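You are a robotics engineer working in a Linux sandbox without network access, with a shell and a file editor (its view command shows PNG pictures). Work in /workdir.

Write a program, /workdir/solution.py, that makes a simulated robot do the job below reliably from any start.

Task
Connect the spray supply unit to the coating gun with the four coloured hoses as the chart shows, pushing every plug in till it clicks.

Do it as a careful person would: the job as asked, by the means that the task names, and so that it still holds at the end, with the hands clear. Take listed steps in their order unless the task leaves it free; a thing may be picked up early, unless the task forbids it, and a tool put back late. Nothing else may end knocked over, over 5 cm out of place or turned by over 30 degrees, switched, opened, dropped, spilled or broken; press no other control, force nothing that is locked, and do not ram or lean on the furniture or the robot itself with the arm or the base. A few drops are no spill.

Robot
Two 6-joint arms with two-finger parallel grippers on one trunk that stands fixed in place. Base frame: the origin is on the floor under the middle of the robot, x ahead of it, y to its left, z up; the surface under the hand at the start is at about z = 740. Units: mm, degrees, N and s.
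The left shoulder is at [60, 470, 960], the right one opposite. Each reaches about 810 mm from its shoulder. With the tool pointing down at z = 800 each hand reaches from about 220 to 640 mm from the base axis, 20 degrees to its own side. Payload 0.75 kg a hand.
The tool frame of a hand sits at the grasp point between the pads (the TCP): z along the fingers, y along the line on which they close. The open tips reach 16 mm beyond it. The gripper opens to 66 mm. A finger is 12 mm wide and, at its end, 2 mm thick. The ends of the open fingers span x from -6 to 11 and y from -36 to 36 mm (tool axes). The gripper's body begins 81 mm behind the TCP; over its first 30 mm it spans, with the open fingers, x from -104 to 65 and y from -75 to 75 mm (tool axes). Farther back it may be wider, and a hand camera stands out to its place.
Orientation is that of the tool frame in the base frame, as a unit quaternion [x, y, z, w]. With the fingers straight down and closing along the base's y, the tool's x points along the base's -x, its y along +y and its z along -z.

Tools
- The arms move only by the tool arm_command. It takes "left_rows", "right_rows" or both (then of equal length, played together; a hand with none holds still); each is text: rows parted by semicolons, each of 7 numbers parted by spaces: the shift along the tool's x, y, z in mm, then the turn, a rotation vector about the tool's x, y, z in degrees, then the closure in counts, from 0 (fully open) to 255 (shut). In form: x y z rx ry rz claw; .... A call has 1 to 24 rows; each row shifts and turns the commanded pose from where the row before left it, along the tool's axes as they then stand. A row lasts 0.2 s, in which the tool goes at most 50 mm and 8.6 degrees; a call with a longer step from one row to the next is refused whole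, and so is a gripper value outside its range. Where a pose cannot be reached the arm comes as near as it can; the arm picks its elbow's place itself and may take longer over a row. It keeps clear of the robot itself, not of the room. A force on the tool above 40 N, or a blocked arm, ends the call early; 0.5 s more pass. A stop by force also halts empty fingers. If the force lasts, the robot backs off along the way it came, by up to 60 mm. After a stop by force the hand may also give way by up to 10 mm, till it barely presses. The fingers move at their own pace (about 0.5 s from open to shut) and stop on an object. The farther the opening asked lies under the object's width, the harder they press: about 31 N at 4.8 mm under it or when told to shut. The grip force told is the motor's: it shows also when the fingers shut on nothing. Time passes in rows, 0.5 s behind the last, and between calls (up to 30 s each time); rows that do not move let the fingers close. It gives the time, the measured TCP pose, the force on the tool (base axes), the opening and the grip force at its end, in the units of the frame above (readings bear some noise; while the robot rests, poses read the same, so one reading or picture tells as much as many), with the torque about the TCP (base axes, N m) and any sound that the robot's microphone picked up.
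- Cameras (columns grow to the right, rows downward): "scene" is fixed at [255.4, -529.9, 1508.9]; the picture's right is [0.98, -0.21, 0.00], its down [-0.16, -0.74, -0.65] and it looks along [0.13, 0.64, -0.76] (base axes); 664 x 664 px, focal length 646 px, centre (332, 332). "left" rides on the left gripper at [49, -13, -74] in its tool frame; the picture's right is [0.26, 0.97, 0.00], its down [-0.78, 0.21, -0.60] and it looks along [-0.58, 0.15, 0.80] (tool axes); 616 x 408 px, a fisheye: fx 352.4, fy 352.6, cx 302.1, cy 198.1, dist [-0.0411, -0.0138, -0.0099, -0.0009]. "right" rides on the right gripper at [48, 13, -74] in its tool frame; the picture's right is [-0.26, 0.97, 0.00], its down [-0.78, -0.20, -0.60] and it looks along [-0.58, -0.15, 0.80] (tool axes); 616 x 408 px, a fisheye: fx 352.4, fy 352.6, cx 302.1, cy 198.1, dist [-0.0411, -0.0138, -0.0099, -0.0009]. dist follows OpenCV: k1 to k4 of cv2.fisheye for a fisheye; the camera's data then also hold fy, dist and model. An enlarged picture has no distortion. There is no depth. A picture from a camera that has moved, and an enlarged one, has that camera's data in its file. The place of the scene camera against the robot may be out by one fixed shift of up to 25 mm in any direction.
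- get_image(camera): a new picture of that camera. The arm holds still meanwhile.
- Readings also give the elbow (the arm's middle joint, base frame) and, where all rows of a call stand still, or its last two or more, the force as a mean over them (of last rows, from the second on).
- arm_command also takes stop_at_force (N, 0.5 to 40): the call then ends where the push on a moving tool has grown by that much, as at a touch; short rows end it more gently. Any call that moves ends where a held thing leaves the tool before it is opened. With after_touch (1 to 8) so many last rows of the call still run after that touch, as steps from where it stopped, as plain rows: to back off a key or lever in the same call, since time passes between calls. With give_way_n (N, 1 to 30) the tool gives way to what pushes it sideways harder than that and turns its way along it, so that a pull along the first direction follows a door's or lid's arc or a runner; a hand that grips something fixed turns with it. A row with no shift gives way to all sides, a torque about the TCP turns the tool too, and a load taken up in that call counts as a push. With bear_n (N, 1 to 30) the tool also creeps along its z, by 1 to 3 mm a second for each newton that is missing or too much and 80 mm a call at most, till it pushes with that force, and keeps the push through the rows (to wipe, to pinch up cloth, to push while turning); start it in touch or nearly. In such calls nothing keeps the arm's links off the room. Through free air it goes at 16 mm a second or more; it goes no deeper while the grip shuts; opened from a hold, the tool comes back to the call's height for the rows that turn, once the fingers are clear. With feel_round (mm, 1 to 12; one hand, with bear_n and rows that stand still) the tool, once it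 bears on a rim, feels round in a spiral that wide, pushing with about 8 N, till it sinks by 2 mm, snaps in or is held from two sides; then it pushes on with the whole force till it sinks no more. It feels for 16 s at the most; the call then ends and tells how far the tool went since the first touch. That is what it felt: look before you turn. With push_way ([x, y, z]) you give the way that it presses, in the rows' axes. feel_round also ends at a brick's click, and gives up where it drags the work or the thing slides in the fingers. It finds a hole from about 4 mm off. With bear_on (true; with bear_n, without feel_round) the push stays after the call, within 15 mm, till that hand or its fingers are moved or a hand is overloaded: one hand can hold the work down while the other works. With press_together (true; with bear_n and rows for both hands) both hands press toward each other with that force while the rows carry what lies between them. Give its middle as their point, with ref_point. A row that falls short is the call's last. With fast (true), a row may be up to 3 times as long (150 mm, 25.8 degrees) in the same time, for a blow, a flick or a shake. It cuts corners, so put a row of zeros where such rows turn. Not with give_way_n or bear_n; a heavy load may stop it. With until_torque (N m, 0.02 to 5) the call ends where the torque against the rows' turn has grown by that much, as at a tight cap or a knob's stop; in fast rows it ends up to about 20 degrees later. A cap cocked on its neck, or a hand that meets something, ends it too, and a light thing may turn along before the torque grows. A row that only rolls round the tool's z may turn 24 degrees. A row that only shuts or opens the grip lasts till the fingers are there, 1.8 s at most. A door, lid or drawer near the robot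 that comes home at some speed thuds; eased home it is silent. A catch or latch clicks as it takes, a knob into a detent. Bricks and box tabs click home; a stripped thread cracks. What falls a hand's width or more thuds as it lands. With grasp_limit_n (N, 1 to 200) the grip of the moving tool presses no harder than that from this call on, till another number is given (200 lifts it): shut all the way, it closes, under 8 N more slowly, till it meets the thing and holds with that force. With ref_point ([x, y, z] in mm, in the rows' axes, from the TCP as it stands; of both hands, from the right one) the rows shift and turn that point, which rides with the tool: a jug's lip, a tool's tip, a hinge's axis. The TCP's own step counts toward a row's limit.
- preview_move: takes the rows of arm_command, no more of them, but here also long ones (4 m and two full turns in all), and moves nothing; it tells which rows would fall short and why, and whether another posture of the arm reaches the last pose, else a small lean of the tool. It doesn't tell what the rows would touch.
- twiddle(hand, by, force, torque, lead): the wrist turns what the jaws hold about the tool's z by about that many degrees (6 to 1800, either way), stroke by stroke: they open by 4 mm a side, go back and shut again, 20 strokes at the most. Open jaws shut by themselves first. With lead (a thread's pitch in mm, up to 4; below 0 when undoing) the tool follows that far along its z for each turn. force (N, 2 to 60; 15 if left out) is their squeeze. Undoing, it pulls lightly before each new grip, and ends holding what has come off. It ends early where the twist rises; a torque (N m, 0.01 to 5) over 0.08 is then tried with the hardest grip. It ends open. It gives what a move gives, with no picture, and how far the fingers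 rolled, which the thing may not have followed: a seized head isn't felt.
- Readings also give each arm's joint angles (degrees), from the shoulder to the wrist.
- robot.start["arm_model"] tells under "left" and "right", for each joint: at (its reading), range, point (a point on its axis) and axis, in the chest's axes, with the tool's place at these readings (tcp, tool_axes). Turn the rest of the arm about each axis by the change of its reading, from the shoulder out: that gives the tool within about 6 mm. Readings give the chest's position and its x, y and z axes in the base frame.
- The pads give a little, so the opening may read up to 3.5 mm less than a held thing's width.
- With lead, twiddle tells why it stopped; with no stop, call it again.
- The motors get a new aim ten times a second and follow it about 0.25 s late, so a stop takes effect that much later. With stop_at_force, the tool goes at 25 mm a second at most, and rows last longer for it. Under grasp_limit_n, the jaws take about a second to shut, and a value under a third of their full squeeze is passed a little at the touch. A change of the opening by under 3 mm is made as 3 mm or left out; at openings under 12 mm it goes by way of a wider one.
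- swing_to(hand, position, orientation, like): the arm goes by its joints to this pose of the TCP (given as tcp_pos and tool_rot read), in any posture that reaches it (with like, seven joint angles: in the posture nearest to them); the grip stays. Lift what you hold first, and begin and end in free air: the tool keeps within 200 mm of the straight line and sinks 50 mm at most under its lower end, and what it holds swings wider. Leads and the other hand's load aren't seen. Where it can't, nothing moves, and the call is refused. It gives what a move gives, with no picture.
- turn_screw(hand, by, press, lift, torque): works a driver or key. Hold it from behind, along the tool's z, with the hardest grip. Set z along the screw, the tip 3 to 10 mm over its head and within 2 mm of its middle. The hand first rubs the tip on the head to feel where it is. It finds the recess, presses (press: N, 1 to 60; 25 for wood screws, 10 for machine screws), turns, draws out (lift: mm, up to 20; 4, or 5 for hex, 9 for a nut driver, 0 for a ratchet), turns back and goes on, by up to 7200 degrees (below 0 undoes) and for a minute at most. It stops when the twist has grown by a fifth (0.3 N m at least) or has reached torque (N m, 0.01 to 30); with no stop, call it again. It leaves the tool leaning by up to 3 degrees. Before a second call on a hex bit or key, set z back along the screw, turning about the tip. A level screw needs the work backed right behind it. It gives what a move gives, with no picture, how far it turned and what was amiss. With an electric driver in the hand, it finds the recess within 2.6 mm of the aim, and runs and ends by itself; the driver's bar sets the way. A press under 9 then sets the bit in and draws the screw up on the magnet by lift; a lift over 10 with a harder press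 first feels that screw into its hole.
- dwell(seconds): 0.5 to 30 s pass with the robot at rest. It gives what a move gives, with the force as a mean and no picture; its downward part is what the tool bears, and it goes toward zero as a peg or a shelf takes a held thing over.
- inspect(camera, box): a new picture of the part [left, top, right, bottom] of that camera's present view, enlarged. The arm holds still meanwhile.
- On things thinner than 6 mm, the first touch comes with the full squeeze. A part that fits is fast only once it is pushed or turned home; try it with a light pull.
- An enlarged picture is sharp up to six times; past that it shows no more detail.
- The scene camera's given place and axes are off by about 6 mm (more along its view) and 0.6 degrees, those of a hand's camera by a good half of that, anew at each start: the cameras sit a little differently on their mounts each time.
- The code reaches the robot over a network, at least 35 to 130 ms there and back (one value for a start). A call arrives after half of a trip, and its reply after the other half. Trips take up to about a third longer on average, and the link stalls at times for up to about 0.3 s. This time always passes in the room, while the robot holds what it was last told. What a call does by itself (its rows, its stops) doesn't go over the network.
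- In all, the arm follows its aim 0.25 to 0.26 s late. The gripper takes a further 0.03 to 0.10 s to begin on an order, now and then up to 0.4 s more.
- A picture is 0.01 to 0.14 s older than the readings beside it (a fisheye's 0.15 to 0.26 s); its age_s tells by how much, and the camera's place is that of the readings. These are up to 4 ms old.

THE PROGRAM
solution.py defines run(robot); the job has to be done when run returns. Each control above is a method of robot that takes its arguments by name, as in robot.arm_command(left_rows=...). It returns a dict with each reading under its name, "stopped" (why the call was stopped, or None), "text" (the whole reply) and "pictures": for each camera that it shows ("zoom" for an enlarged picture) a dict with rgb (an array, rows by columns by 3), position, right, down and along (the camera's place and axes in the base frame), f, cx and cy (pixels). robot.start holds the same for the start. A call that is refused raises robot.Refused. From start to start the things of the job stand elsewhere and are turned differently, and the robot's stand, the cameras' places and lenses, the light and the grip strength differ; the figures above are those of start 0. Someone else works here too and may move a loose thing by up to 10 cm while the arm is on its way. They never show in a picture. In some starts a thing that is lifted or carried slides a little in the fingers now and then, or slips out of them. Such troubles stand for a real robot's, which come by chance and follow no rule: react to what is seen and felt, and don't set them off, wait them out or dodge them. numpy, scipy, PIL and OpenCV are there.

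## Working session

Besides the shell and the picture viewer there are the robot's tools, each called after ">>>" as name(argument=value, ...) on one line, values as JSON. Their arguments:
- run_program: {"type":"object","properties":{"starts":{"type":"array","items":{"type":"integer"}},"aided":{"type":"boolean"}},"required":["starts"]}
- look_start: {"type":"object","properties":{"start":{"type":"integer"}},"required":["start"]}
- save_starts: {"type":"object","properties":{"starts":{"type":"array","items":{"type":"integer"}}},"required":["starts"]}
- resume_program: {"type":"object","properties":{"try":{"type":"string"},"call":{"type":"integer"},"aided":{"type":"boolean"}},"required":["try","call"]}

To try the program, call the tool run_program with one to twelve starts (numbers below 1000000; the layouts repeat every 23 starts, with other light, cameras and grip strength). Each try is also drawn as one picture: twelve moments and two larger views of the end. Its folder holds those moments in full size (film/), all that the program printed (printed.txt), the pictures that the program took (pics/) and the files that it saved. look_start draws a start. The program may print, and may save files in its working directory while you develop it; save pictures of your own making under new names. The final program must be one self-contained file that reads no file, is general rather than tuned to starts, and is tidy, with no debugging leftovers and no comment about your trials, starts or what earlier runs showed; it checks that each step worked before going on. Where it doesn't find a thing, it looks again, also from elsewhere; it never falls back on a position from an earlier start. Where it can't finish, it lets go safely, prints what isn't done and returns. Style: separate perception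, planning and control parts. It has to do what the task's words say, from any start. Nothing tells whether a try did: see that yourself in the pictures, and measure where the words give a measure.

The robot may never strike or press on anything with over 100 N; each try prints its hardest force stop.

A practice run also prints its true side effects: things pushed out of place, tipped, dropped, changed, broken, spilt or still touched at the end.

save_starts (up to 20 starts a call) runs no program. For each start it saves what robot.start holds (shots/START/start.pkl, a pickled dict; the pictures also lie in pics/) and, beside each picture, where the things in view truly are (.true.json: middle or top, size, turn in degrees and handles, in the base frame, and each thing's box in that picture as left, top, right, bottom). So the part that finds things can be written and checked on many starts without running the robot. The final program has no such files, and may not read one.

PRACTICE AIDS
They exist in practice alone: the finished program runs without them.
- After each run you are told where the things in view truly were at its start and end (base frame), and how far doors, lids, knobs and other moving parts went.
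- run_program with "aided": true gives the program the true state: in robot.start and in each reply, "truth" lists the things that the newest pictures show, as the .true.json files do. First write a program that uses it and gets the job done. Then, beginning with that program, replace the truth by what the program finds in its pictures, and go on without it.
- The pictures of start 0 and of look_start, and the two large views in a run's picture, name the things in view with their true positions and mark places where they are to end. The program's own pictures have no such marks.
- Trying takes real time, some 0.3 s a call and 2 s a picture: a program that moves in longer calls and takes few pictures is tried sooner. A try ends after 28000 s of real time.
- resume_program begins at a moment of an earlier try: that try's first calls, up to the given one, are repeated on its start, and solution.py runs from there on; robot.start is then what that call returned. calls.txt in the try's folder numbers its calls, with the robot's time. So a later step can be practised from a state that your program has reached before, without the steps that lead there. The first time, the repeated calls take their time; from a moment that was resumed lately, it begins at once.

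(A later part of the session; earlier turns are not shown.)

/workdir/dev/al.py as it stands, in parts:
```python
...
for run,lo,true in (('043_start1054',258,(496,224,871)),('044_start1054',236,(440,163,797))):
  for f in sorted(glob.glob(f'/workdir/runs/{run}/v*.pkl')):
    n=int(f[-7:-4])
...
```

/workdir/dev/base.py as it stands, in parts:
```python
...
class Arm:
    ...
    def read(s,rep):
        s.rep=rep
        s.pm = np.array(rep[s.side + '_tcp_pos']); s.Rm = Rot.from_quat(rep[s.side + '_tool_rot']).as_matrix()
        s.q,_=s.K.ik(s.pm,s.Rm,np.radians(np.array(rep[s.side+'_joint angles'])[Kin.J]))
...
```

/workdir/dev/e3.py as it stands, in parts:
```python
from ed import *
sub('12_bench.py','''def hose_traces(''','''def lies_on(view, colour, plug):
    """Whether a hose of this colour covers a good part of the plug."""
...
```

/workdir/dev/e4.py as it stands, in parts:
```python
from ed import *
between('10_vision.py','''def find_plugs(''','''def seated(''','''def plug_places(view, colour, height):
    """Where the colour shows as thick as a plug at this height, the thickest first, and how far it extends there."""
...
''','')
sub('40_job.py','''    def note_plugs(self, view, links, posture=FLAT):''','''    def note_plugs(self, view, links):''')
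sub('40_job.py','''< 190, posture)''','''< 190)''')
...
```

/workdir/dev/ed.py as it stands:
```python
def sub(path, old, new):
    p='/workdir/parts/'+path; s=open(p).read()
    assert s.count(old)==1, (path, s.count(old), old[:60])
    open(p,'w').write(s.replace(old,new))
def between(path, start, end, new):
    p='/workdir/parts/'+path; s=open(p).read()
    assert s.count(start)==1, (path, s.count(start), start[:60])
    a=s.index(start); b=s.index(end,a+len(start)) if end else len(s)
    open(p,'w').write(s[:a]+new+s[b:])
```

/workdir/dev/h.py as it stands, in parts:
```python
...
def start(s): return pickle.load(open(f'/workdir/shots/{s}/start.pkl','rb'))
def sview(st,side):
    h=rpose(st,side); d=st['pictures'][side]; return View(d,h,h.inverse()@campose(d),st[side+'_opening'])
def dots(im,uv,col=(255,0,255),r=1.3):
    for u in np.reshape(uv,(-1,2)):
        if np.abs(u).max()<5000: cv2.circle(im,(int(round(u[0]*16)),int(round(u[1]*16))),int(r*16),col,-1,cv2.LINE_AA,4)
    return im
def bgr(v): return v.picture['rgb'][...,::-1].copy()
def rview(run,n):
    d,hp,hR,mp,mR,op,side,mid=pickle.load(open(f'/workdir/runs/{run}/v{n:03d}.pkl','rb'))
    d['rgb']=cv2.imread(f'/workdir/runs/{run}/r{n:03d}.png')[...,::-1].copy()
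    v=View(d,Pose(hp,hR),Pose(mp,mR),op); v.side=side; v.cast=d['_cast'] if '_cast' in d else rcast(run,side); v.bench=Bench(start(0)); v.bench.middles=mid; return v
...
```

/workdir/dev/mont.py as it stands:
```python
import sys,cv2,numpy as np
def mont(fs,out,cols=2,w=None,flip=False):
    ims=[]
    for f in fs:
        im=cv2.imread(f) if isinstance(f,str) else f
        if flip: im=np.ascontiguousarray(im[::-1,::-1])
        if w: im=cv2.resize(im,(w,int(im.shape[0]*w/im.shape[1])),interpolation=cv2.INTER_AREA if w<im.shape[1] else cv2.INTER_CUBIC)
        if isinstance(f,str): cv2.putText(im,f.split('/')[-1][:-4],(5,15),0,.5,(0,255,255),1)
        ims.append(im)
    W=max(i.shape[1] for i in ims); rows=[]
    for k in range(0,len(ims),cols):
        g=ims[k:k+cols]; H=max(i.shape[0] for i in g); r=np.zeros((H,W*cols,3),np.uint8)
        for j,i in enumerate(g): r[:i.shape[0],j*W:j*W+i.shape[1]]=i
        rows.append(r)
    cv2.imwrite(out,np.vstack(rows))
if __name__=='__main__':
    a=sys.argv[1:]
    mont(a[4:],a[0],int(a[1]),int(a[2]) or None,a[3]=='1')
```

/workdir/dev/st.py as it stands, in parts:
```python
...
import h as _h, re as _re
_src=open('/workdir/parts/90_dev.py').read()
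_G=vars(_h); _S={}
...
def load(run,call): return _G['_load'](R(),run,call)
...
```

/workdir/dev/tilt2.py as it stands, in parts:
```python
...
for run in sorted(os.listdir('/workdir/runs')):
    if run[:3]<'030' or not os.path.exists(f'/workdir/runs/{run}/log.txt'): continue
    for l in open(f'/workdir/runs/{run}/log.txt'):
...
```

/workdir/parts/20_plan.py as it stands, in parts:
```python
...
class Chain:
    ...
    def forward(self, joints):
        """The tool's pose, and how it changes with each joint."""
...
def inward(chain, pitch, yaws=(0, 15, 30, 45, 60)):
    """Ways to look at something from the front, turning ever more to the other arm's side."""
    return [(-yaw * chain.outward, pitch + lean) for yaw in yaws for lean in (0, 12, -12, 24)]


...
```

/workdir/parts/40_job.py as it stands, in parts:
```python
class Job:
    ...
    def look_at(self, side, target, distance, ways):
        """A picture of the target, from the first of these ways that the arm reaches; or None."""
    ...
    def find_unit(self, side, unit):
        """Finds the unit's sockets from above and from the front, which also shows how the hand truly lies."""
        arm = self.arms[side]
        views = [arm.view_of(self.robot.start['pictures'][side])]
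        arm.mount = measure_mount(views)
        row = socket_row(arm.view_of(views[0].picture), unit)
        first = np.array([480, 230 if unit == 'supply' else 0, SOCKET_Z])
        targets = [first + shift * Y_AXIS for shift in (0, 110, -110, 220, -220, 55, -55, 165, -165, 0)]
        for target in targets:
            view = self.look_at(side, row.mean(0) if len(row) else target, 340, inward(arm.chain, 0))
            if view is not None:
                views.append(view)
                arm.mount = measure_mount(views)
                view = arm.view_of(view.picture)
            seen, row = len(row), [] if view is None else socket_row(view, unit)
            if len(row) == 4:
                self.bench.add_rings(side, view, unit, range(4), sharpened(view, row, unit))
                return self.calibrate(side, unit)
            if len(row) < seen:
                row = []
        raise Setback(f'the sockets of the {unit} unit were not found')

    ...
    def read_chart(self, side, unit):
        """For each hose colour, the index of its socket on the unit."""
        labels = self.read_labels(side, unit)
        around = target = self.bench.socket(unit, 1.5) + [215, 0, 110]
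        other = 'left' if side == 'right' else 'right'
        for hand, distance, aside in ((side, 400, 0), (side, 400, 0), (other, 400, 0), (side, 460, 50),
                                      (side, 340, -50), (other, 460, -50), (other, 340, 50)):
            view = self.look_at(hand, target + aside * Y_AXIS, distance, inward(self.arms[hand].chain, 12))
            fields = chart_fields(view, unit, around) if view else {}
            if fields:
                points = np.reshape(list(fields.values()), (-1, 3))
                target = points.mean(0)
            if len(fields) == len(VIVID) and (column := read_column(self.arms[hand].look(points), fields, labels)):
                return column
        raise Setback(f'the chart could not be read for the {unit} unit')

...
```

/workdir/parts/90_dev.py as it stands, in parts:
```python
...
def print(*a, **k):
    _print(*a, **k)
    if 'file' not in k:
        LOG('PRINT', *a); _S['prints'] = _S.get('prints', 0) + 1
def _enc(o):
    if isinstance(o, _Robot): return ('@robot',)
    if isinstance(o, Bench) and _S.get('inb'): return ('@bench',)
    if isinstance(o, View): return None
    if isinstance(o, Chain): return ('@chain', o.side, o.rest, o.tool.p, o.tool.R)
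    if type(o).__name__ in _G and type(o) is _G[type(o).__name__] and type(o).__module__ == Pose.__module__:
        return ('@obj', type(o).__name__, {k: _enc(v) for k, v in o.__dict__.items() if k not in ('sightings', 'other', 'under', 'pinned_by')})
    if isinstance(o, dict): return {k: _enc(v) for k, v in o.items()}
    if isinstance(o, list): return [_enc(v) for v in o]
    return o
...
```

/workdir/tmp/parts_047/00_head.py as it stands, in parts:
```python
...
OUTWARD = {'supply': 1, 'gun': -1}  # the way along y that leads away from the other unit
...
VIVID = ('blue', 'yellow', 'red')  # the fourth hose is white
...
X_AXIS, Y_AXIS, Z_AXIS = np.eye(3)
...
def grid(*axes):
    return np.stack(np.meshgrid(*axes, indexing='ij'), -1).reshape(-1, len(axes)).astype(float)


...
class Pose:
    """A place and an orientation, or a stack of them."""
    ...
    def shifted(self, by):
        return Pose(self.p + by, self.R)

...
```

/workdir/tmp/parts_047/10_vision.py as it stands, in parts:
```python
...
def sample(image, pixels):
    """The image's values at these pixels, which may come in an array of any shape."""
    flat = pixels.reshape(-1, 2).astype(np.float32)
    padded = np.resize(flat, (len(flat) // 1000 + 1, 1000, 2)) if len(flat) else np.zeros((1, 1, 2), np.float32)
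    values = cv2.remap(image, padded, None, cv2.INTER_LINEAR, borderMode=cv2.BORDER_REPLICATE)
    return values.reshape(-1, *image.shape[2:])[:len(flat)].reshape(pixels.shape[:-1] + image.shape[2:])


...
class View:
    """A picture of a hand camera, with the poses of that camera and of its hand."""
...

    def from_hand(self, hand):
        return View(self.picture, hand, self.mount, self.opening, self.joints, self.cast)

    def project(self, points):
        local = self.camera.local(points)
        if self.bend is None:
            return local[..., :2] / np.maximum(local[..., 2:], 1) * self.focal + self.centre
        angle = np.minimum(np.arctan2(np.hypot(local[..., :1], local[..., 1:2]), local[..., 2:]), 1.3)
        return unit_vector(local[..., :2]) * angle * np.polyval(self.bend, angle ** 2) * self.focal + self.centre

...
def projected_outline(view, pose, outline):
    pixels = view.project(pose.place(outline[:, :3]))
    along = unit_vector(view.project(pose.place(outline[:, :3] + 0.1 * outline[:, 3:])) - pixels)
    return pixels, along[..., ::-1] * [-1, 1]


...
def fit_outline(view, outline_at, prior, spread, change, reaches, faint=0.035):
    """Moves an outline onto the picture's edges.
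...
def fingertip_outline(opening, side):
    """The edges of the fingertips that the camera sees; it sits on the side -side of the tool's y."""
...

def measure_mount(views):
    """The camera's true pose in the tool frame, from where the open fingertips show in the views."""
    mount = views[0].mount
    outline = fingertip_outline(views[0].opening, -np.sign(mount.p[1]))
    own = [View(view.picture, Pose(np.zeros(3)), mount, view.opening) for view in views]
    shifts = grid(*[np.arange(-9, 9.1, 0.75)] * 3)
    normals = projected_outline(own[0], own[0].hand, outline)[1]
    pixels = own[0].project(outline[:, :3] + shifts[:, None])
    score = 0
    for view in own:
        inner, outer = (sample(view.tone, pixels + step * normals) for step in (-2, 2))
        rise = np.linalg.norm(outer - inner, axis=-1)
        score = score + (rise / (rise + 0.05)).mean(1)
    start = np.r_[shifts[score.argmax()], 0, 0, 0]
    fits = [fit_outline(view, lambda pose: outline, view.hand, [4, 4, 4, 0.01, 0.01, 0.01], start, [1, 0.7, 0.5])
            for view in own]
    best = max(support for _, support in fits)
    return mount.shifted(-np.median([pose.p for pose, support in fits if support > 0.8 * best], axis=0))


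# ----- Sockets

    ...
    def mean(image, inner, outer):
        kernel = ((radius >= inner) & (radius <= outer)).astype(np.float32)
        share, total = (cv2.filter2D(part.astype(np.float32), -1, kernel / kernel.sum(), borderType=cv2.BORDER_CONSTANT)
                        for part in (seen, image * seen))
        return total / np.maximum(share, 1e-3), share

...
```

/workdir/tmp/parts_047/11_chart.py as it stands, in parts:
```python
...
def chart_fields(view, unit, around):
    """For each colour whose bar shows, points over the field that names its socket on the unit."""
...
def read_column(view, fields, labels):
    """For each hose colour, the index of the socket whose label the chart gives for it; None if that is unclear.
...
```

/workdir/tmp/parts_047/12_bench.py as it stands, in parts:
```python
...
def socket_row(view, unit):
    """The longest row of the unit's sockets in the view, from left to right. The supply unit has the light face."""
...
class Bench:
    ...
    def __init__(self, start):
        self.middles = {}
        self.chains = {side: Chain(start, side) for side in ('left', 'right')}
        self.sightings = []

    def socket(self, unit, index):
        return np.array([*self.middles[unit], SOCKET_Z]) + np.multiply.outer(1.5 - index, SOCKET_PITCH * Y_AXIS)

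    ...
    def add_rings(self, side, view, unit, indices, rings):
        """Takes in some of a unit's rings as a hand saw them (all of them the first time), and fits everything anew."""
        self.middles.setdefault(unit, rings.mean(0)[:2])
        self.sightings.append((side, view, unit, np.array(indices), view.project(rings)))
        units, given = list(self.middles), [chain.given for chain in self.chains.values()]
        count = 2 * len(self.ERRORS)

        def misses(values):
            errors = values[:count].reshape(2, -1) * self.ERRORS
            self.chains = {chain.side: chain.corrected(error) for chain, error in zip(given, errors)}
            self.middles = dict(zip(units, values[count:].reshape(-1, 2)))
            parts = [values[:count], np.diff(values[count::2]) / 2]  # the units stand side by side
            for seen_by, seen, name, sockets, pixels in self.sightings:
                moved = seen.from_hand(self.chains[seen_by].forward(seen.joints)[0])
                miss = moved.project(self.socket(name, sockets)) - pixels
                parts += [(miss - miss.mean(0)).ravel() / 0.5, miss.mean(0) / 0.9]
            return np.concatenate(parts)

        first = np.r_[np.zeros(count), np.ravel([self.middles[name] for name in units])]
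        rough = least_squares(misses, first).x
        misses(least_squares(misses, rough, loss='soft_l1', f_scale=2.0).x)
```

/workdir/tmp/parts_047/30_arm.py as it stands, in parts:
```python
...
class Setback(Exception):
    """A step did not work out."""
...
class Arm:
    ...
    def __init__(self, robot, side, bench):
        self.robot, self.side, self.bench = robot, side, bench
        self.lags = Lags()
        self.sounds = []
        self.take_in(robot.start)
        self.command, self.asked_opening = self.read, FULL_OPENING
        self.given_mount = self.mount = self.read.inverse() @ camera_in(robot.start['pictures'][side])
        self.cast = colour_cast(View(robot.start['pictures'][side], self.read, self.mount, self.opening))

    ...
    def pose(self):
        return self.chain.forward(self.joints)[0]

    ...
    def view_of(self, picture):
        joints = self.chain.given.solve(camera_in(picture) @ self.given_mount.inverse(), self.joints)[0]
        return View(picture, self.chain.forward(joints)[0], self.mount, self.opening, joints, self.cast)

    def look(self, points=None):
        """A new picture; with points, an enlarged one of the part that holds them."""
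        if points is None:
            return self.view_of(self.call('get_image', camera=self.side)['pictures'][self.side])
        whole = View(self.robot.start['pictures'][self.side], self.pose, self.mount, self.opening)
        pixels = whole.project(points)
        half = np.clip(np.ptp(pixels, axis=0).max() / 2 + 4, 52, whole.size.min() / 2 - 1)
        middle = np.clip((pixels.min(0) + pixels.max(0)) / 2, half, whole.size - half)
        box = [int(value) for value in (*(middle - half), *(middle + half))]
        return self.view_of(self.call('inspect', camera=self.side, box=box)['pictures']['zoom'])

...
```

```bash
cd /workdir/dev; cat > mnt.py <<'E'
from h import *
run=sys.argv[1]; side=sys.argv[2]; ns=[int(a) for a in sys.argv[3:]]
st=pickle.load(open(f'/workdir/runs/{run}/start.pkl','rb'))
v0=sview(st,side); print('given',v0.mount.p)
vs=[v0]+[rview(run,n) for n in ns]
ims=[]
def draw(v,m,col,im):
    o=fingertip_outline(v0.opening,-np.sign(m.p[1])); w=View(v.picture,Pose(np.zeros(3)),m,v.opening)
    uv=w.project(o[:,:3])*2+0.5
    return dots(im,uv,col,1.2)
for k,v in enumerate(vs):
    w=View(v.picture,v.hand,v0.mount,v.opening)
    m=measure_mount([w]); print(k,m.p)
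    im=cv2.resize((255*(bgr(v)/255)**0.6).astype(np.uint8),None,fx=2,fy=2,interpolation=cv2.INTER_CUBIC)
    draw(v,m,(255,0,255),im); draw(v,vs[-1].mount,(0,255,255),im)
    ims.append(im[::-1,::-1])
cv2.imwrite('/workdir/tmp/m.png',np.vstack([im[100:600] for im in ims[:4]]))
E
python mnt.py 050_start1096 right 28 30 32
```

```text
given [ 48.57  12.85 -74.29]
0 [ 49.46  16.28 -70.8 ]
1 [ 52.87  20.51 -78.21]
2 [ 45.7   11.74 -63.  ]
3 [ 55.55  16.57 -67.34]
```

View /workdir/tmp/m.png

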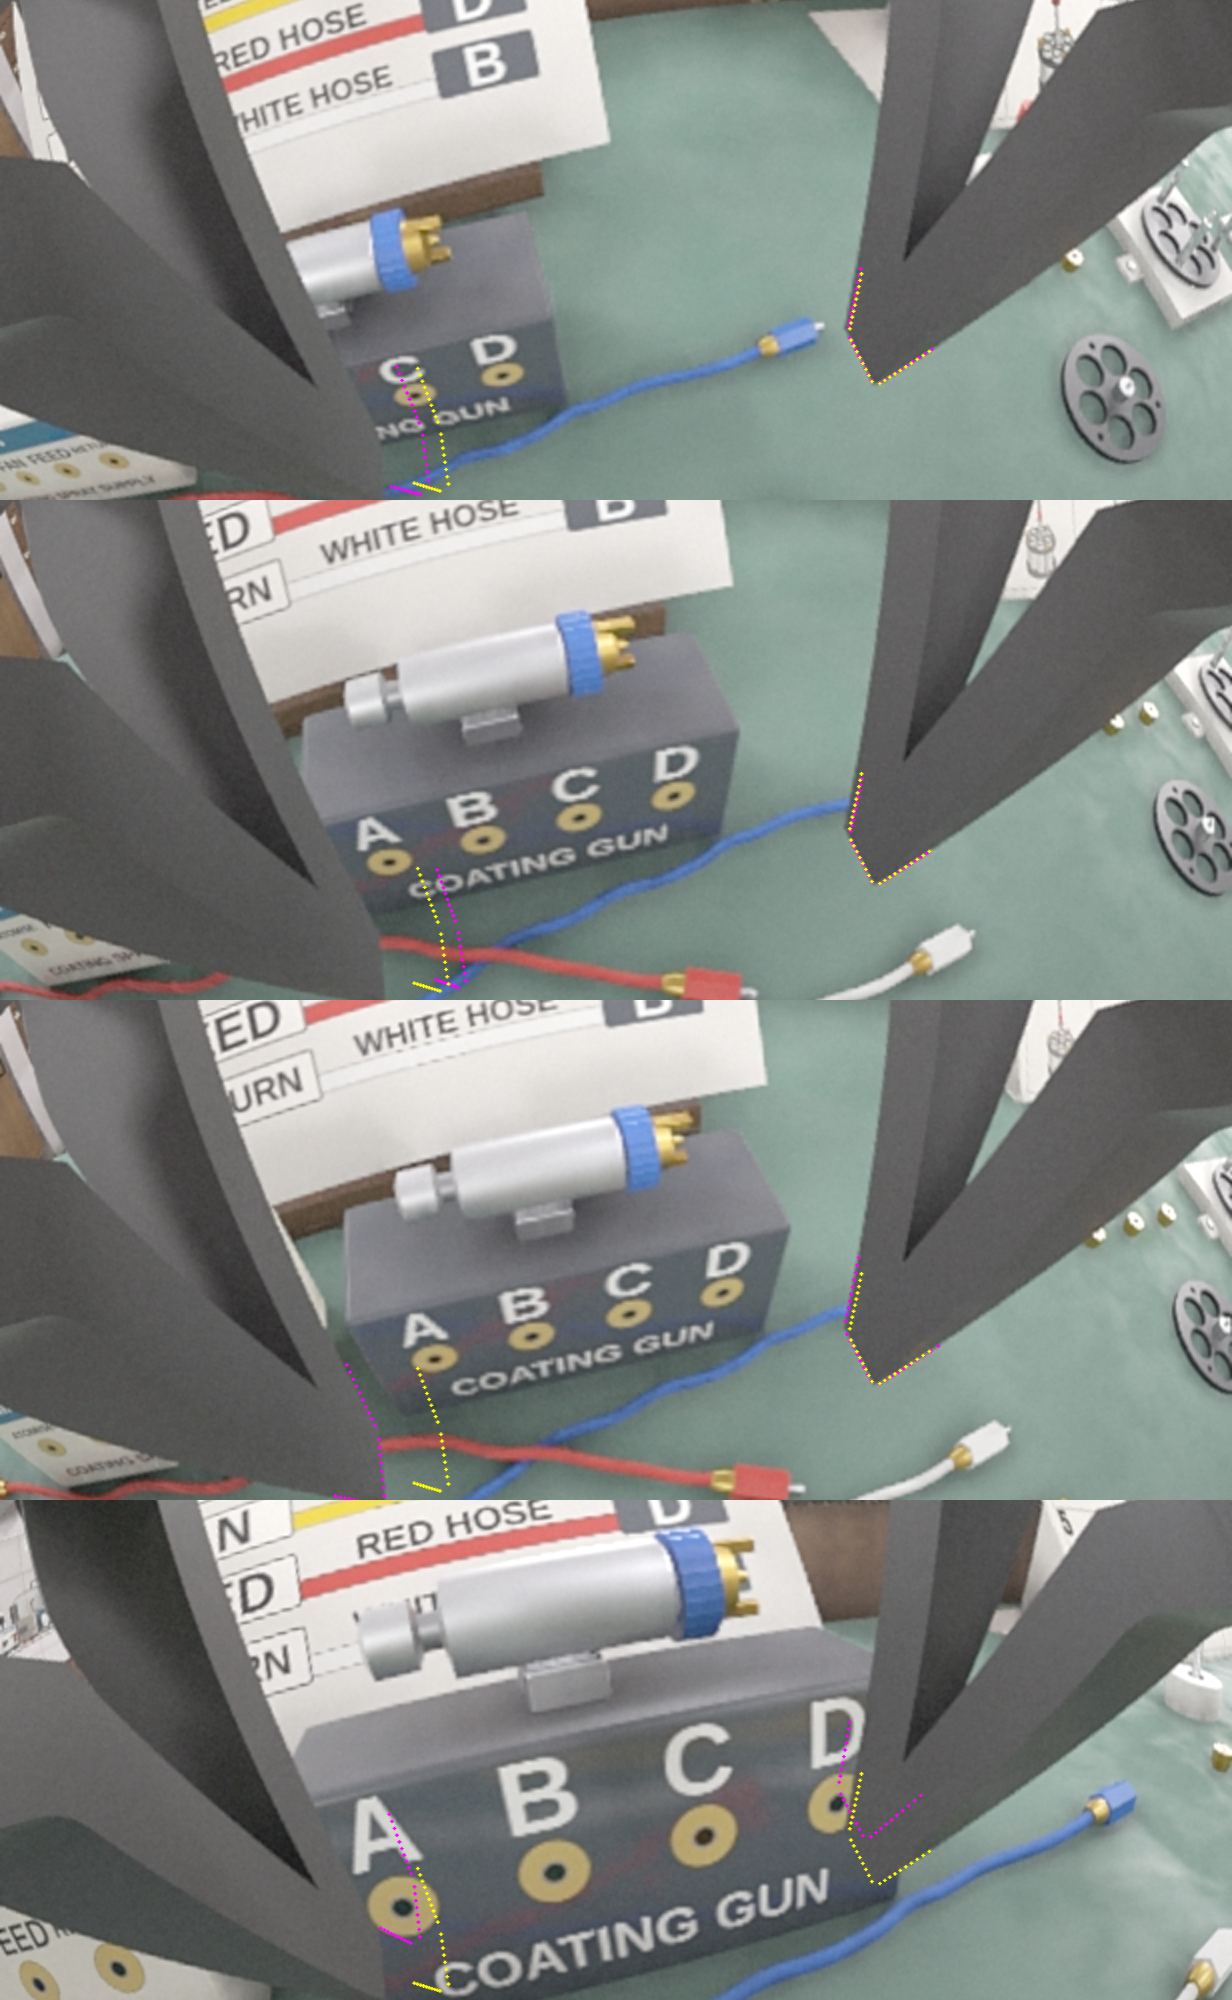

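```bash
cd /workdir/dev; cat > mnt2.py <<'E'
from h import *
import os
seen={}
for f in sorted(glob.glob('/workdir/runs/0[2-5]*/start.pkl')):
    run=f.split('/')[-2]; s=run.split('start')[1]
    log=open(f.replace('start.pkl','log.txt')).read()
    ms=[np.array(m.split(),float) for m in re.findall(r'mount \[(.*?)\]',log)]
    if not ms: continue
    st=pickle.load(open(f,'rb'))
    for side,sg in (('left',-1),('right',1)):
        mm=[m for m in ms if m[1]*sg>0]
        if mm:
            g=sview(st,side).mount
            seen[s,side]=((mm[-1]-g.p)@g.R, np.ptp(mm,axis=0).max(),run)
d=np.array([v[0] for v in seen.values()]); print(len(d),'mean',d.mean(0),'std',d.std(0),'max',np.abs(d).max(0))
for k,v in seen.items():
    if v[1]>0.6 or np.abs(v[0]).max()>8: print(k,v)
E
python mnt2.py; ls ../shots | wc -l; df -h /workdir | tail -1
```

```text
282 mean [ 0.28 -0.04  0.63] std [2.24 1.9  4.23] max [ 7.09  5.84 12.98]
('18', 'left') (array([ 0.22, -3.84,  8.67]), np.float64(0.09999999999999432), '022_start18')
('21', 'left') (array([-2.84,  1.14,  9.95]), np.float64(0.5999999999999943), '022_start21')
('7', 'right') (array([ 0.27, -2.31, -5.05]), np.float64(7.3999999999999915), '023_start7')
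('9', 'left') (array([-1.3 ,  0.79, -4.51]), np.float64(2.0999999999999943), '023_start9')
('61', 'left') (array([-1.4 ,  2.79,  9.2 ]), np.float64(0.10000000000000853), '027_start61')
('73', 'left') (array([3.96, 0.28, 3.4 ]), np.float64(1.0999999999999943), '033_start73')
('88', 'left') (array([-0.73,  1.06, 11.03]), np.float64(0.10000000000000142), '032_start88')
('101', 'left') (array([3.85, 0.05, 2.42]), np.float64(4.5), '036_start101')
('94', 'left') (array([ 3.69, -3.02, 10.35]), np.float64(0.0), '034_start94')
('117', 'left') (array([ -2.87,   1.26, -10.87]), np.float64(0.10000000000000853), '036_start117')
('1017', 'right') (array([ 1.16, -1.58,  0.69]), np.float64(9.400000000000006), '038_start1017')
('1019', 'left') (array([-0.33,  1.92, -2.75]), np.float64(1.9000000000000057), '038_start1019')
('1019', 'right') (array([ 0.66, -1.62, -1.49]), np.float64(3.0), '038_start1019')
('1031', 'left') (array([-3.06, -1.87,  8.85]), np.float64(0.09999999999999432), '042_start1031')
('1033', 'left') (array([-0.5 , -3.63,  8.44]), np.float64(0.0), '040_start1033')
('1035', 'right') (array([ 1.17, -0.8 ,  8.46]), np.float64(0.10000000000000853), '042_start1035')
('1038', 'left') (array([ 1.49,  2.38, 10.6 ]), np.float64(0.0), '042_start1038')
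('1040', 'left') (array([ 3.02,  0.01, -9.64]), np.float64(0.10000000000000853), '042_start1040')
('1040', 'right') (array([ 1.27, -1.41, -0.8 ]), np.float64(4.5), '042_start1040')
('1042', 'right') (array([ 1.12, -1.21, 12.98]), np.float64(11.600000000000009), '042_start1042')
('1047', 'left') (array([ 2.43, -0.58, -8.29]), np.float64(0.10000000000000142), '043_start1047')
('1052', 'left') (array([ 1.71, -0.45,  8.18]), np.float64(0.0), '043_start1052')
('1056', 'left') (array([ 0.15, -1.14, -9.26]), np.float64(0.09999999999999964), '043_start1056')
('1061', 'left') (array([2.57, 1.16, 9.32]), np.float64(0.0), '044_start1061')
('1064', 'right') (array([ 2.96, -2.22,  1.44]), np.float64(7.900000000000006), '044_start1064')
('1065', 'right') (array([-1.46, -1.52, -0.66]), np.float64(8.799999999999997), '044_start1065')
('1084', 'right') (array([ 2.79, -0.37,  9.68]), np.float64(0.0), '047_start1084')
('1091', 'left') (array([-1.81, -2.96, -3.21]), np.float64(1.6000000000000085), '047_start1091')
('1096', 'right') (array([ 4.72, -2.98, -2.47]), np.float64(3.700000000000003), '050_start1096')
25
/dev/vda        252G   18G   64G  22% /
```

```bash
cd /workdir/dev; python - <<'E'
from ed import *
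sub('10_vision.py', "    shifts = grid(*[np.arange(-9, 9.1, 0.75)] * 3)\n",
 "    across, along = np.arange(-9, 9.1, 0.75), np.arange(-19.5, 19.6, 1.5)\n    shifts = grid(across, across, along) @ mount.R.T\n")
E
cat > mnt3.py <<'E'
from h import *
import os
from multiprocessing import Pool
def one(a):
    run,side=a
    try:
        st=pickle.load(open(f'/workdir/runs/{run}/start.pkl','rb')); v0=sview(st,side)
        log=open(f'/workdir/runs/{run}/log.txt').read()
        sg=1 if side=='right' else -1
        ns=[int(n) for n,m in re.findall(r'#(\d+) +mount \[(.*?)\]',log) if float(m.split()[1])*sg>0][1:]
        old=[np.array(m.split(),float) for m in re.findall(r'mount \[(.*?)\]',log) if float(m.split()[1])*sg>0][-1]
        more=[]
        for f in sorted(glob.glob(f'/workdir/runs/{run}/v*.pkl')):
            n=int(f[-7:-4]); d=pickle.load(open(f,'rb'))
            if d[6]==side and d[5]>65 and d[0].get('model')=='fisheye' and n not in ns and os.path.exists(f'/workdir/runs/{run}/r{n:03d}.png'): more.append(n)
            if len(more)>9: break
        vs=[v0]+[rview(run,n) for n in ns]
        allv=vs+[rview(run,n) for n in more]
        return run,side,old,measure_mount(vs[:1]).p,measure_mount(vs).p,measure_mount(allv).p,v0.mount.p,v0.mount.R,len(vs),len(allv)
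    except Exception as e: return run,side,repr(e)
seen={}
for f in sorted(glob.glob('/workdir/runs/0[2-5]*/start.pkl')):
    run=f.split('/')[-2]
    if ' mount ' in open(f.replace('start.pkl','log.txt')).read(): seen[run.split('start')[1]]=run
cv2.setNumThreads(1)
with Pool(2) as p: R=p.map(one,[(r,s) for r in seen.values() for s in ('left','right')])
pickle.dump(R,open('/workdir/tmp/mnt.pkl','wb'))
for r in R:
    if len(r)==3: print(r); continue
    e=[np.linalg.norm(r[k]-r[5]) for k in (2,3,4)]
    if max(e)>0.7: print(r[0],r[1],'old %.1f one %.1f new %.1f'%tuple(e),'ref',(r[5]-r[6])@r[7],r[8:])
E
export OMP_NUM_THREADS=1; time timeout 570 python mnt3.py
```

```text
022_start14 right old 0.1 one 19.1 new 0.1 ref [ 2.59 -2.19  3.65] (2, 8)
022_start21 left old 0.5 one 0.8 new 0.4 ref [-2.77  0.88 10.33] (2, 12)
023_start7 right old 0.1 one 8.7 new 0.1 ref [ 0.24 -2.38 -4.92] (2, 12)
023_start9 left old 0.8 one 0.9 new 0.8 ref [-1.05  0.46 -3.82] (2, 12)
033_start73 left old 0.2 one 1.2 new 0.7 ref [3.99 0.19 3.59] (2, 12)
036_start100 left old 0.8 one 0.1 new 0.4 ref [-5.25  0.08  0.78] (2, 12)
036_start100 right old 1.2 one 1.2 new 1.3 ref [-0.83 -0.09  2.97] (2, 12)
036_start101 left old 0.1 one 17.0 new 0.1 ref [3.8  0.09 2.36] (2, 12)
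034_start106 right old 0.3 one 13.9 new 0.2 ref [ 4.11  1.23 -0.44] (2, 12)
038_start1017 right old 0.0 one 16.9 new 0.0 ref [ 1.15 -1.59  0.68] (3, 13)
038_start1019 left old 0.0 one 3.9 new 0.1 ref [-0.35  1.89 -2.76] (2, 12)
038_start1019 right old 0.4 one 15.4 new 0.4 ref [ 0.56 -1.68 -1.15] (2, 12)
042_start1035 right old 0.6 one 0.8 new 0.6 ref [ 0.98 -0.77  9.08] (2, 12)
042_start1039 left old 0.3 one 10.5 new 0.2 ref [ 2.81 -2.45 -5.04] (2, 12)
042_start1040 right old 0.2 one 15.9 new 0.2 ref [ 1.26 -1.33 -0.98] (2, 12)
044_start1054 right old 0.2 one 13.3 new 0.1 ref [ 1.15 -1.29 -2.28] (2, 12)
044_start1060 right old 0.2 one 13.9 new 0.1 ref [-1.18 -0.5  -5.8 ] (2, 12)
044_start1064 right old 0.3 one 11.6 new 0.3 ref [ 2.93 -2.23  1.76] (3, 13)
044_start1065 right old 0.1 one 10.7 new 0.1 ref [-1.43 -1.56 -0.61] (2, 12)
050_start1096 right old 14.5 one 10.3 new 0.1 ref [-0.33 -4.32 11.  ] (3, 13)
050_start1123 right old 0.2 one 13.3 new 0.1 ref [-0.43 -0.87  1.94] (2, 12)
real	3m34.684s
user	6m31.914s
sys	0m18.510s
```

```bash
cd /workdir; for f in runs/0[4-5]*/log.txt; do n=$(grep -c " fields " $f); [ $n -gt 3 ] && echo $f $n; done; cd runs/050_start1096; python ../../dev/mont.py ../../tmp/m.png 2 616 0 v014.jpg v019.jpg v022.jpg v024.jpg
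```

```text
runs/040_start1012/log.txt 6
runs/040_start1024/log.txt 5
runs/040_start1026/log.txt 6
runs/040_start1027/log.txt 5
runs/040_start1031/log.txt 5
runs/042_start1031/log.txt 5
runs/043_start1047/log.txt 7
runs/043_start1049/log.txt 7
runs/043_start1054/log.txt 5
runs/044_start1054/log.txt 5
runs/044_start1063/log.txt 4
runs/044_start1077/log.txt 5
runs/047_start1100/log.txt 5
runs/050_start1093/log.txt 6
runs/050_start1094/log.txt 4
runs/050_start1095/log.txt 6
runs/050_start1096/log.txt 6
runs/050_start1123/log.txt 5
```

View /workdir/tmp/m.png

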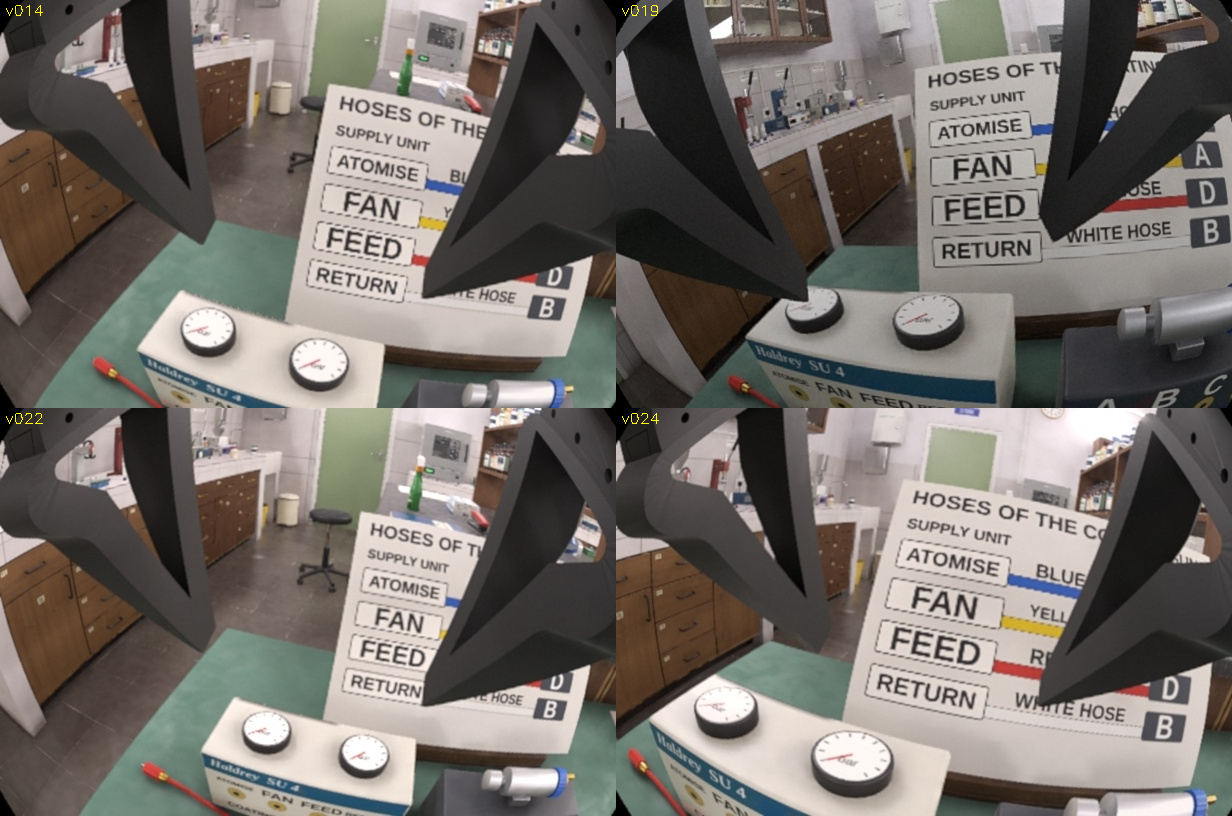

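```bash
cd /workdir/dev; cat > ch2.py <<'E'
import re,glob,numpy as np
np.set_printoptions(suppress=True,precision=0,linewidth=200)
out={}
for f in sorted(glob.glob('/workdir/runs/0[4-5]*/log.txt')):
    s=int(f.split('start')[1].split('/')[0]); mid={}; seq=[]; res=[]
    for l in open(f):
        if ' bench {' in l:
            mid={u:np.array([float(x) for x in m.split(',')]) for u,m in re.findall(r"'(\w+)': array\(\[(.*?)\]\)",l)}
        if ' fields ' in l:
            P=np.array([[float(x) for x in m.split(',')] for m in re.findall(r'array\(\[(.*?)\]\)',l)]); seq.append(str(len(P)))
        if ' column ' in l:
            if 'None' in l: seq[-1]+='x'
            else:
                u='gun' if 'gun' in mid else 'supply'
                res.append((P.mean(0)-[*mid[u],790.5],' '.join(seq))); seq=[]
    if len(res)==2: out.setdefault(s%23,[]).append(res)
for k in sorted(out):
    r=out[k]; print(k,np.median([x[0][0] for x in r],0),np.median([x[1][0] for x in r],0),[x[0][1] for x in r],[x[1][1] for x in r])
E
python ch2.py
```

```text
0 [219. -49. 131.] [221. -83. 127.] ['0 0 0 2 3', '1 3', '1 3', '2 3'] ['3', '3', '3', '3']
1 [210.  63. 112.] [219.  28. 119.] ['3', '3', '3'] ['3', '3', '3']
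2 [216.  -2. 119.] [215. -34. 117.] ['3', '3', '3'] ['3', '3', '3']
3 [218.  58. 134.] [222.  18. 129.] ['3', '3', '3'] ['3', '3', '3']
4 [224.  74. 117.] [210.  45. 111.] ['3', '3', '3'] ['3', '3', '3']
5 [232. -52. 133.] [211. -84. 117.] ['2 3', '2 3x 3', '2 3'] ['3', '3', '3']
6 [216.  88. 125.] [221.  51. 126.] ['3', '3', '3'] ['3', '3', '3']
7 [218. -22. 136.] [222. -51. 130.] ['3', '3', '2 3'] ['3', '3', '3']
8 [222.  -0. 133.] [219. -33. 127.] ['3', '3', '3'] ['3', '3', '3']
9 [230.  29. 127.] [212.  -3. 118.] ['3', '3', '3'] ['3', '3', '3']
10 [227. -10. 137.] [217. -52. 125.] ['3', '3'] ['3', '3']
11 [214. -17. 124.] [221. -54. 125.] ['3', '3'] ['3', '3']
12 [229. -66. 136.] [ 210. -101.  115.] ['0 0 0 3', '0 0 0 2 3', '0 0 0 1 3'] ['3', '3x 3', '3']
13 [233. -47. 127.] [208. -79. 111.] ['3', '2 3', '2 3x 3'] ['3', '3', '3']
14 [224. -98. 111.] [ 209. -100.  112.] ['0 0 0 1 3', '0 0 0 2 3', '1 3x 2 3'] ['3', '3x 3', '3x 3']
15 [214. -57. 123.] [221. -83. 126.] ['0 0 1 3', '2 3', '0 0 0 0 3'] ['3', '3', '3']
16 [222.  15. 130.] [217. -20. 122.] ['3', '3', '3'] ['3', '3', '3']
17 [218.  64. 124.] [217.  31. 122.] ['3', '3', '3'] ['3', '3', '3']
18 [219.  47. 132.] [222.  15. 130.] ['3', '3', '3'] ['3', '3', '3']
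19 [222. -87. 132.] [ 217. -107.  125.] ['0 0 2 3', '0 0 2 3', '0 0 2 3', '0 0 2 3', '0 0 2 3', '0 0 2 3', '0 0 2 3'] ['3', '3', '3', '3', '3', '3', '3']
20 [217.  46. 128.] [222.  16. 132.] ['3', '3', '3'] ['3', '3', '3']
21 [219.  42. 122.] [215.   9. 119.] ['3', '3', '3'] ['3', '3', '3']
22 [218.  29. 131.] [221. -12. 128.] ['3', '3', '3'] ['3', '3', '3']
```

```bash
cd /workdir/dev; grep -n "from_hand" ../parts/*.py; python - <<'E'
from ed import *
between('10_vision.py','def measure_mount(views):','# ----- Sockets','''def measure_mount(views):
    """The camera's true pose in the tool frame, from where the open fingertips show in views in that frame."""
    first = views[0]
    outline = fingertip_outline(first.opening, -np.sign(first.mount.p[1]))
    across, along = np.arange(-9, 9.1, 0.75), np.arange(-19.5, 19.6, 1.5)
    shifts = grid(across, across, along) @ first.mount.R.T
    normals = projected_outline(first, first.hand, outline)[1]
    pixels = first.project(outline[:, :3] + shifts[:, None])
    score = 0
    for view in views:
        inner, outer = (sample(view.tone, pixels + step * normals) for step in (-2, 2))
        rise = np.linalg.norm(outer - inner, axis=-1)
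        score = score + (rise / (rise + 0.05)).mean(1)
    start = np.r_[shifts[score.argmax()], 0, 0, 0]
    fits = [fit_outline(view, lambda pose: outline, view.hand, [4, 4, 4, 0.01, 0.01, 0.01], start, [1, 0.7, 0.5])
            for view in views]
    best = max(support for _, support in fits)
    return first.mount.shifted(-np.median([pose.p for pose, support in fits if support >= 0.8 * best], axis=0))


''')
sub('10_vision.py','''    def from_hand(self, hand):
        return View(self.picture, hand, self.mount, self.opening, self.joints, self.cast)

''','')
sub('12_bench.py','''        self.sightings = []
''','''        self.mounts, self.sightings = {}, []
''')
sub('12_bench.py','''        self.middles.setdefault(unit, rings.mean(0)[:2])
''','''        self.middles.setdefault(unit, rings.mean(0)[:2])
        self.mounts[side] = view.mount
''')
sub('12_bench.py','''                moved = seen.from_hand(self.chains[seen_by].forward(seen.joints)[0])
''','''                hand = self.chains[seen_by].forward(seen.joints)[0]
                moved = View(seen.picture, hand, self.mounts[seen_by], seen.opening)
''')
sub('30_arm.py','''        self.sounds = []
''','''        self.sounds, self.finger_views = [], []
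''')
sub('30_arm.py','''    def look(self, points=None):
''','''    def find_fingers(self, picture):
        """Takes in one more picture of the open fingers, which show where the camera truly sits. Returns its view."""
        self.finger_views.append(View(picture, Pose(np.zeros(3)), self.given_mount, self.opening))
        self.mount = measure_mount(self.finger_views)
        return self.view_of(picture)

    def look(self, points=None):
''')
sub('40_job.py','''        views = [arm.view_of(self.robot.start['pictures'][side])]
        arm.mount = measure_mount(views)
        row = socket_row(arm.view_of(views[0].picture), unit)
''','''        row = socket_row(arm.find_fingers(self.robot.start['pictures'][side]), unit)
''')
sub('40_job.py','''            if view is not None:
                views.append(view)
                arm.mount = measure_mount(views)
                view = arm.view_of(view.picture)
''','''            view = view and arm.find_fingers(view.picture)
''')
sub('40_job.py','''            if view is not None:
                indices, rings = known_rings''','''            if view is not None:
                view = self.arms[side].find_fingers(view.picture)
                indices, rings = known_rings''')
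between('40_job.py',"        around = target = self.bench.socket(unit, 1.5) + [215, 0, 110]","        raise Setback(f'the chart could not","""        around = self.bench.socket(unit, 1.5) + [215, -25, 110]
        other = 'left' if side == 'right' else 'right'
        for distance, hand, aside in itertools.product((400, 460, 340), (side, other), (0, -80, 80)):
            arm, target = self.arms[hand], around + aside * Y_AXIS
            for _ in range(3):
                view = self.look_at(hand, target, distance, inward(arm.chain, 12))
                fields = view and chart_fields(view, unit, around)
                if not fields:
                    break
                points = np.reshape(list(fields.values()), (-1, 3))
                if len(fields) == len(VIVID) and (column := read_column(arm.look(points), fields, labels)):
                    return column
                target = points.mean(0) - 20 * OUTWARD[unit] * Y_AXIS  # the bars have to show, too
""")
sub('90_dev.py',"'sightings', 'other'","'sightings', 'finger_views', 'mounts', 'other'")
E
cd ..; dev/mk.sh; grep -n "def find_unit" -A 62 parts/40_job.py
```

```text
../parts/10_vision.py:49:    def from_hand(self, hand):
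../parts/12_bench.py:138:                moved = seen.from_hand(self.chains[seen_by].forward(seen.joints)[0])
2086 solution.py
56:    def find_unit(self, side, unit):
57-        """Finds the unit's sockets from above and from the front, which also shows how the hand truly lies."""
58-        arm = self.arms[side]
59-        row = socket_row(arm.find_fingers(self.robot.start['pictures'][side]), unit)
60-        first = np.array([480, 230 if unit == 'supply' else 0, SOCKET_Z])
61-        targets = [first + shift * Y_AXIS for shift in (0, 110, -110, 220, -220, 55, -55, 165, -165, 0)]
62-        for target in targets:
63-            view = self.look_at(side, row.mean(0) if len(row) else target, 340, inward(arm.chain, 0))
64-            view = view and arm.find_fingers(view.picture)
65-            seen, row = len(row), [] if view is None else socket_row(view, unit)
66-            if len(row) == 4:
67-                self.bench.add_rings(side, view, unit, range(4), sharpened(view, row, unit))
68-                return self.calibrate(side, unit)
69-            if len(row) < seen:
70-                row = []
71-        raise Setback(f'the sockets of the {unit} unit were not found')
72-
73-    def calibrate(self, side, unit):
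74-        """Sights the unit's sockets from several ways, which shows how the arm's joints truly stand."""
75-        for distance, pitch, yaws in ((215, 25, (0, 15, 30)), (240, 10, (60, 45, 30)), (240, 10, (-55, -40, -25, -10))):
76-            ways = inward(self.arms[side].chain, pitch, yaws)
77-            view = self.look_at(side, self.bench.socket(unit, 1.5), distance, ways)
78-            if view is not None:
79-                view = self.arms[side].find_fingers(view.picture)
80-                indices, rings = known_rings(view, self.bench.socket(unit, np.arange(4)))
81-                if len(rings) > 1:
82-                    self.bench.add_rings(side, view, unit, indices, sharpened(view, rings, unit))
83-
84-    def read_labels(self, side, unit):
85-        """Pictures of the labels above the unit's sockets."""
86-        arm, labels = self.arms[side], {}
87-        areas = np.array([label_points(self.bench.socket(unit, index), unit) for index in range(4)])
88-        for aside in (15, 60, -60, 110, -110):
89-            target = self.bench.socket(unit, 1.5) + [0, aside * arm.chain.outward, 20]
90-            if self.look_at(side, target, 310, inward(arm.chain, 20)):
91-                view = arm.look(areas.reshape(-1, 3))
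92-                for index, area in enumerate(areas):
93-                    if view.shows(area).mean() > 0.98:
94-                        labels.setdefault(index, printed(view, area))
95-            if len(labels) == len(areas):
96-                return [labels[index] for index in sorted(labels)]
97-        raise Setback(f'the labels of the {unit} unit could not be read')
98-
99-    def read_chart(self, side, unit):
100-        """For each hose colour, the index of its socket on the unit."""
101-        labels = self.read_labels(side, unit)
102-        around = self.bench.socket(unit, 1.5) + [215, -25, 110]
103-        other = 'left' if side == 'right' else 'right'
104-        for distance, hand, aside in itertools.product((400, 460, 340), (side, other), (0, -80, 80)):
105-            arm, target = self.arms[hand], around + aside * Y_AXIS
106-            for _ in range(3):
107-                view = self.look_at(hand, target, distance, inward(arm.chain, 12))
108-                fields = view and chart_fields(view, unit, around)
109-                if not fields:
110-                    break
111-                points = np.reshape(list(fields.values()), (-1, 3))
112-                if len(fields) == len(VIVID) and (column := read_column(arm.look(points), fields, labels)):
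113-                    return column
114-                target = points.mean(0) - 20 * OUTWARD[unit] * Y_AXIS  # the bars have to show, too
115-        raise Setback(f'the chart could not be read for the {unit} unit')
116-
117-    def may_lie_at(self, view, colour, places):
118-        """Which of these places lie over the working area, and do not show the colour's plug that is home."""
```

```bash
cd /workdir; awk '/CONNECT white hose to socket 2 of the gun unit 1/{f=1} f&&/PUSH|push|heard|grip/{print; n++} n>9{exit}' runs/050_start1095/log.txt | cut -c1-200; grep "stand_out\|PRINT" runs/050_start1095/log.txt | awk '{printf "%s %s; ", $4,$5}'; echo;  awk '/no longer home/{f=1} f&&/PUSH|push|heard|grip|plan/{print; n++} n>12{exit}' runs/050_start1095/log.txt | cut -c1-200; echo; grep -B16 "PRINT" runs/050_start1101/log.txt | grep -v "move" | cut -c1-220; echo; grep -B22 "PRINT" runs/050_start1097/log.txt | grep -v "move" | cut -c1-220
```

```text
266.4 #157   r grip 0 15.5
276.7 #166   PUSH socket [453.8  77.  791.8] sup 0.75 vs bench [-3.9 -0.2  1.3] roll 30 grip [-3.5 -0.3 10.6] [ 0.5 29.5 -0.3]
288.1 #171   r push 17 off [-2.8  0.3  0.2] [-0.2  0.1 -0.1] dq [ 1.  1. -2.  1.  4. -0.] F [ 0.5  2.2 -1.3] [] 
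290.3 #172     ['heard: snap'] None
290.3 #172   r push 20 off [-0.1 -0.   0.7] [ 0.1 -0.5 -0.4] dq [  0.   2.  -1. -18.  -1.  18.] F [10.5 16.8 -5.3] ['snap'] 
291.7 #173   r grip 26 25.8
328.0 #194   r grip 0 15.8
337.0 #201   PUSH socket [456.  -14.3 792.4] sup 0.77 vs bench [-1.7  0.5  1.9] roll 10 grip [-2.8 -0.2 11.3] [ 1.  17.5 -0.3]
341.7 #204     ['heard: snap'] stopped in row 3 (right hand): the force on the tool passed its limit at 40 N (the readings are from after the stop); the commanded pose is now the measured one
341.7 #204   r push 17 off [-0.8  0.   0.3] [ 0.   0.  -0.2] dq [-1.  2. -3.  0.  1.  1.] F [3.4 2.4 0.3] ['snap'] stopped in row 3 (right hand): the force on the tool passed its limit at 40 N (the re
blue 1.9; yellow 1.9; red 1.6; white 1.3; blue 2.7; yellow 2.5; red 2.7; white 4.4; blue 3.1; yellow 2.7; red nan; white 5.2; blue 2.8; yellow nan; red 3.0; white 4.7; blue 2.9; yellow 2.8; red 3.0; white 4.7; white hose; blue 1.7; yellow 1.7; red 1.5; white 1.3; blue 2.8; yellow 2.7; red 3.0; white 3.1; 
513.0 #328   plan left Grasp(skew=0, pitch=22, roll=0, along=-7, opening=28) cost 0.7 True 0
516.7 #332   plan left Grasp(skew=0, pitch=30, roll=0, along=-3, opening=28) cost 1.2 True 192
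526.4 #337   l grip 0 16.0
527.6 #338   l push 14 off [   2.9 -292.7   -2.1] [-0.2 -5.4  5.1] dq [ 2. -1. -1.  5.  6.  2.] F [ 0.5 -0.7  1.5] ['snap'] stopped in row 3 (left hand): the force on the tool passed its limit at 40 N
528.7 #339   l push 20 off [   4.  -292.6   -0.6] [-0.3 -5.1  5.4] dq [ 0. -1. -5. 11. 10. -2.] F [ 1.3 -1.6  2.4] ['snap'] stopped in row 3 (left hand): the force on the tool passed its limit at 40 N
530.1 #340   l grip 28 27.8

315.1 #189   fit_ring v189 [459.  118.7 793.4] guess [463.  119.1 791.5] sup 0.84
329.3 #198   l grip 22 21.6
331.6 #200 PRINT red hose to socket 3 of the supply unit: the plug lies badly in the fingers
--
370.4 #224     [] stopped in row 3 (left hand): the force on the tool passed its limit at 40 N (the readings are from after the stop); the commanded pose is now the measured one
370.4 #224   l push 17 off [-7.6 -3.3  0. ] [-0.3  0.7  0.9] dq [ 6.  1. -2.  9.  6.  8.] F [ 7.7 -8.2  0.4] [] stopped in row 3 (left hand): the force on the tool passed its limit at 40 N (the readings are from after th
372.5 #225   l push 20 off [-3.9 -2.6  1.6] [ 0.2  0.2 -0.3] dq [ 3.  1. -4.  4.  5. -4.] F [ 3.2 -9.9 -8.1] [] 
374.3 #226   l push 20 off [ 1.1 -0.6  3.7] [ 0.1 -2.6 -0.3] dq [-1. -1. -5. -4.  2. -3.] F [ 11.8 -15.2  -7.3] [] 
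376.2 #227   l push -2 off [-18.1  -3.1  12.2] [-0.5 -3.3 -1.2] dq [  1. -11.   2.  -2.  -3.  -5.] F [-3.1  4.9 -4.4] [] 
388.5 #235   l grip 28 27.8
390.8 #237 PRINT red hose to socket 3 of the supply unit: the plug lies badly in the fingers

339.8 #207   plan left Grasp(skew=0, pitch=15, roll=10, along=-7, opening=28) cost 4.1 True 168
339.8 #207   spot (array([344.3, -50.2, 748.5]), np.float64(-89.99999999999999))
349.4 #212   l grip 19.0 19.0
351.7 #214   l grip 0 15.6
359.3 #219   fit_ring v219 [456.4 -18.2 791.8] guess [459.3 -18.  789.5] sup 0.77
370.9 #225   l grip 28 27.8
373.1 #227 PRINT red hose to socket 4 of the gun unit: the plug lies badly in the fingers
```

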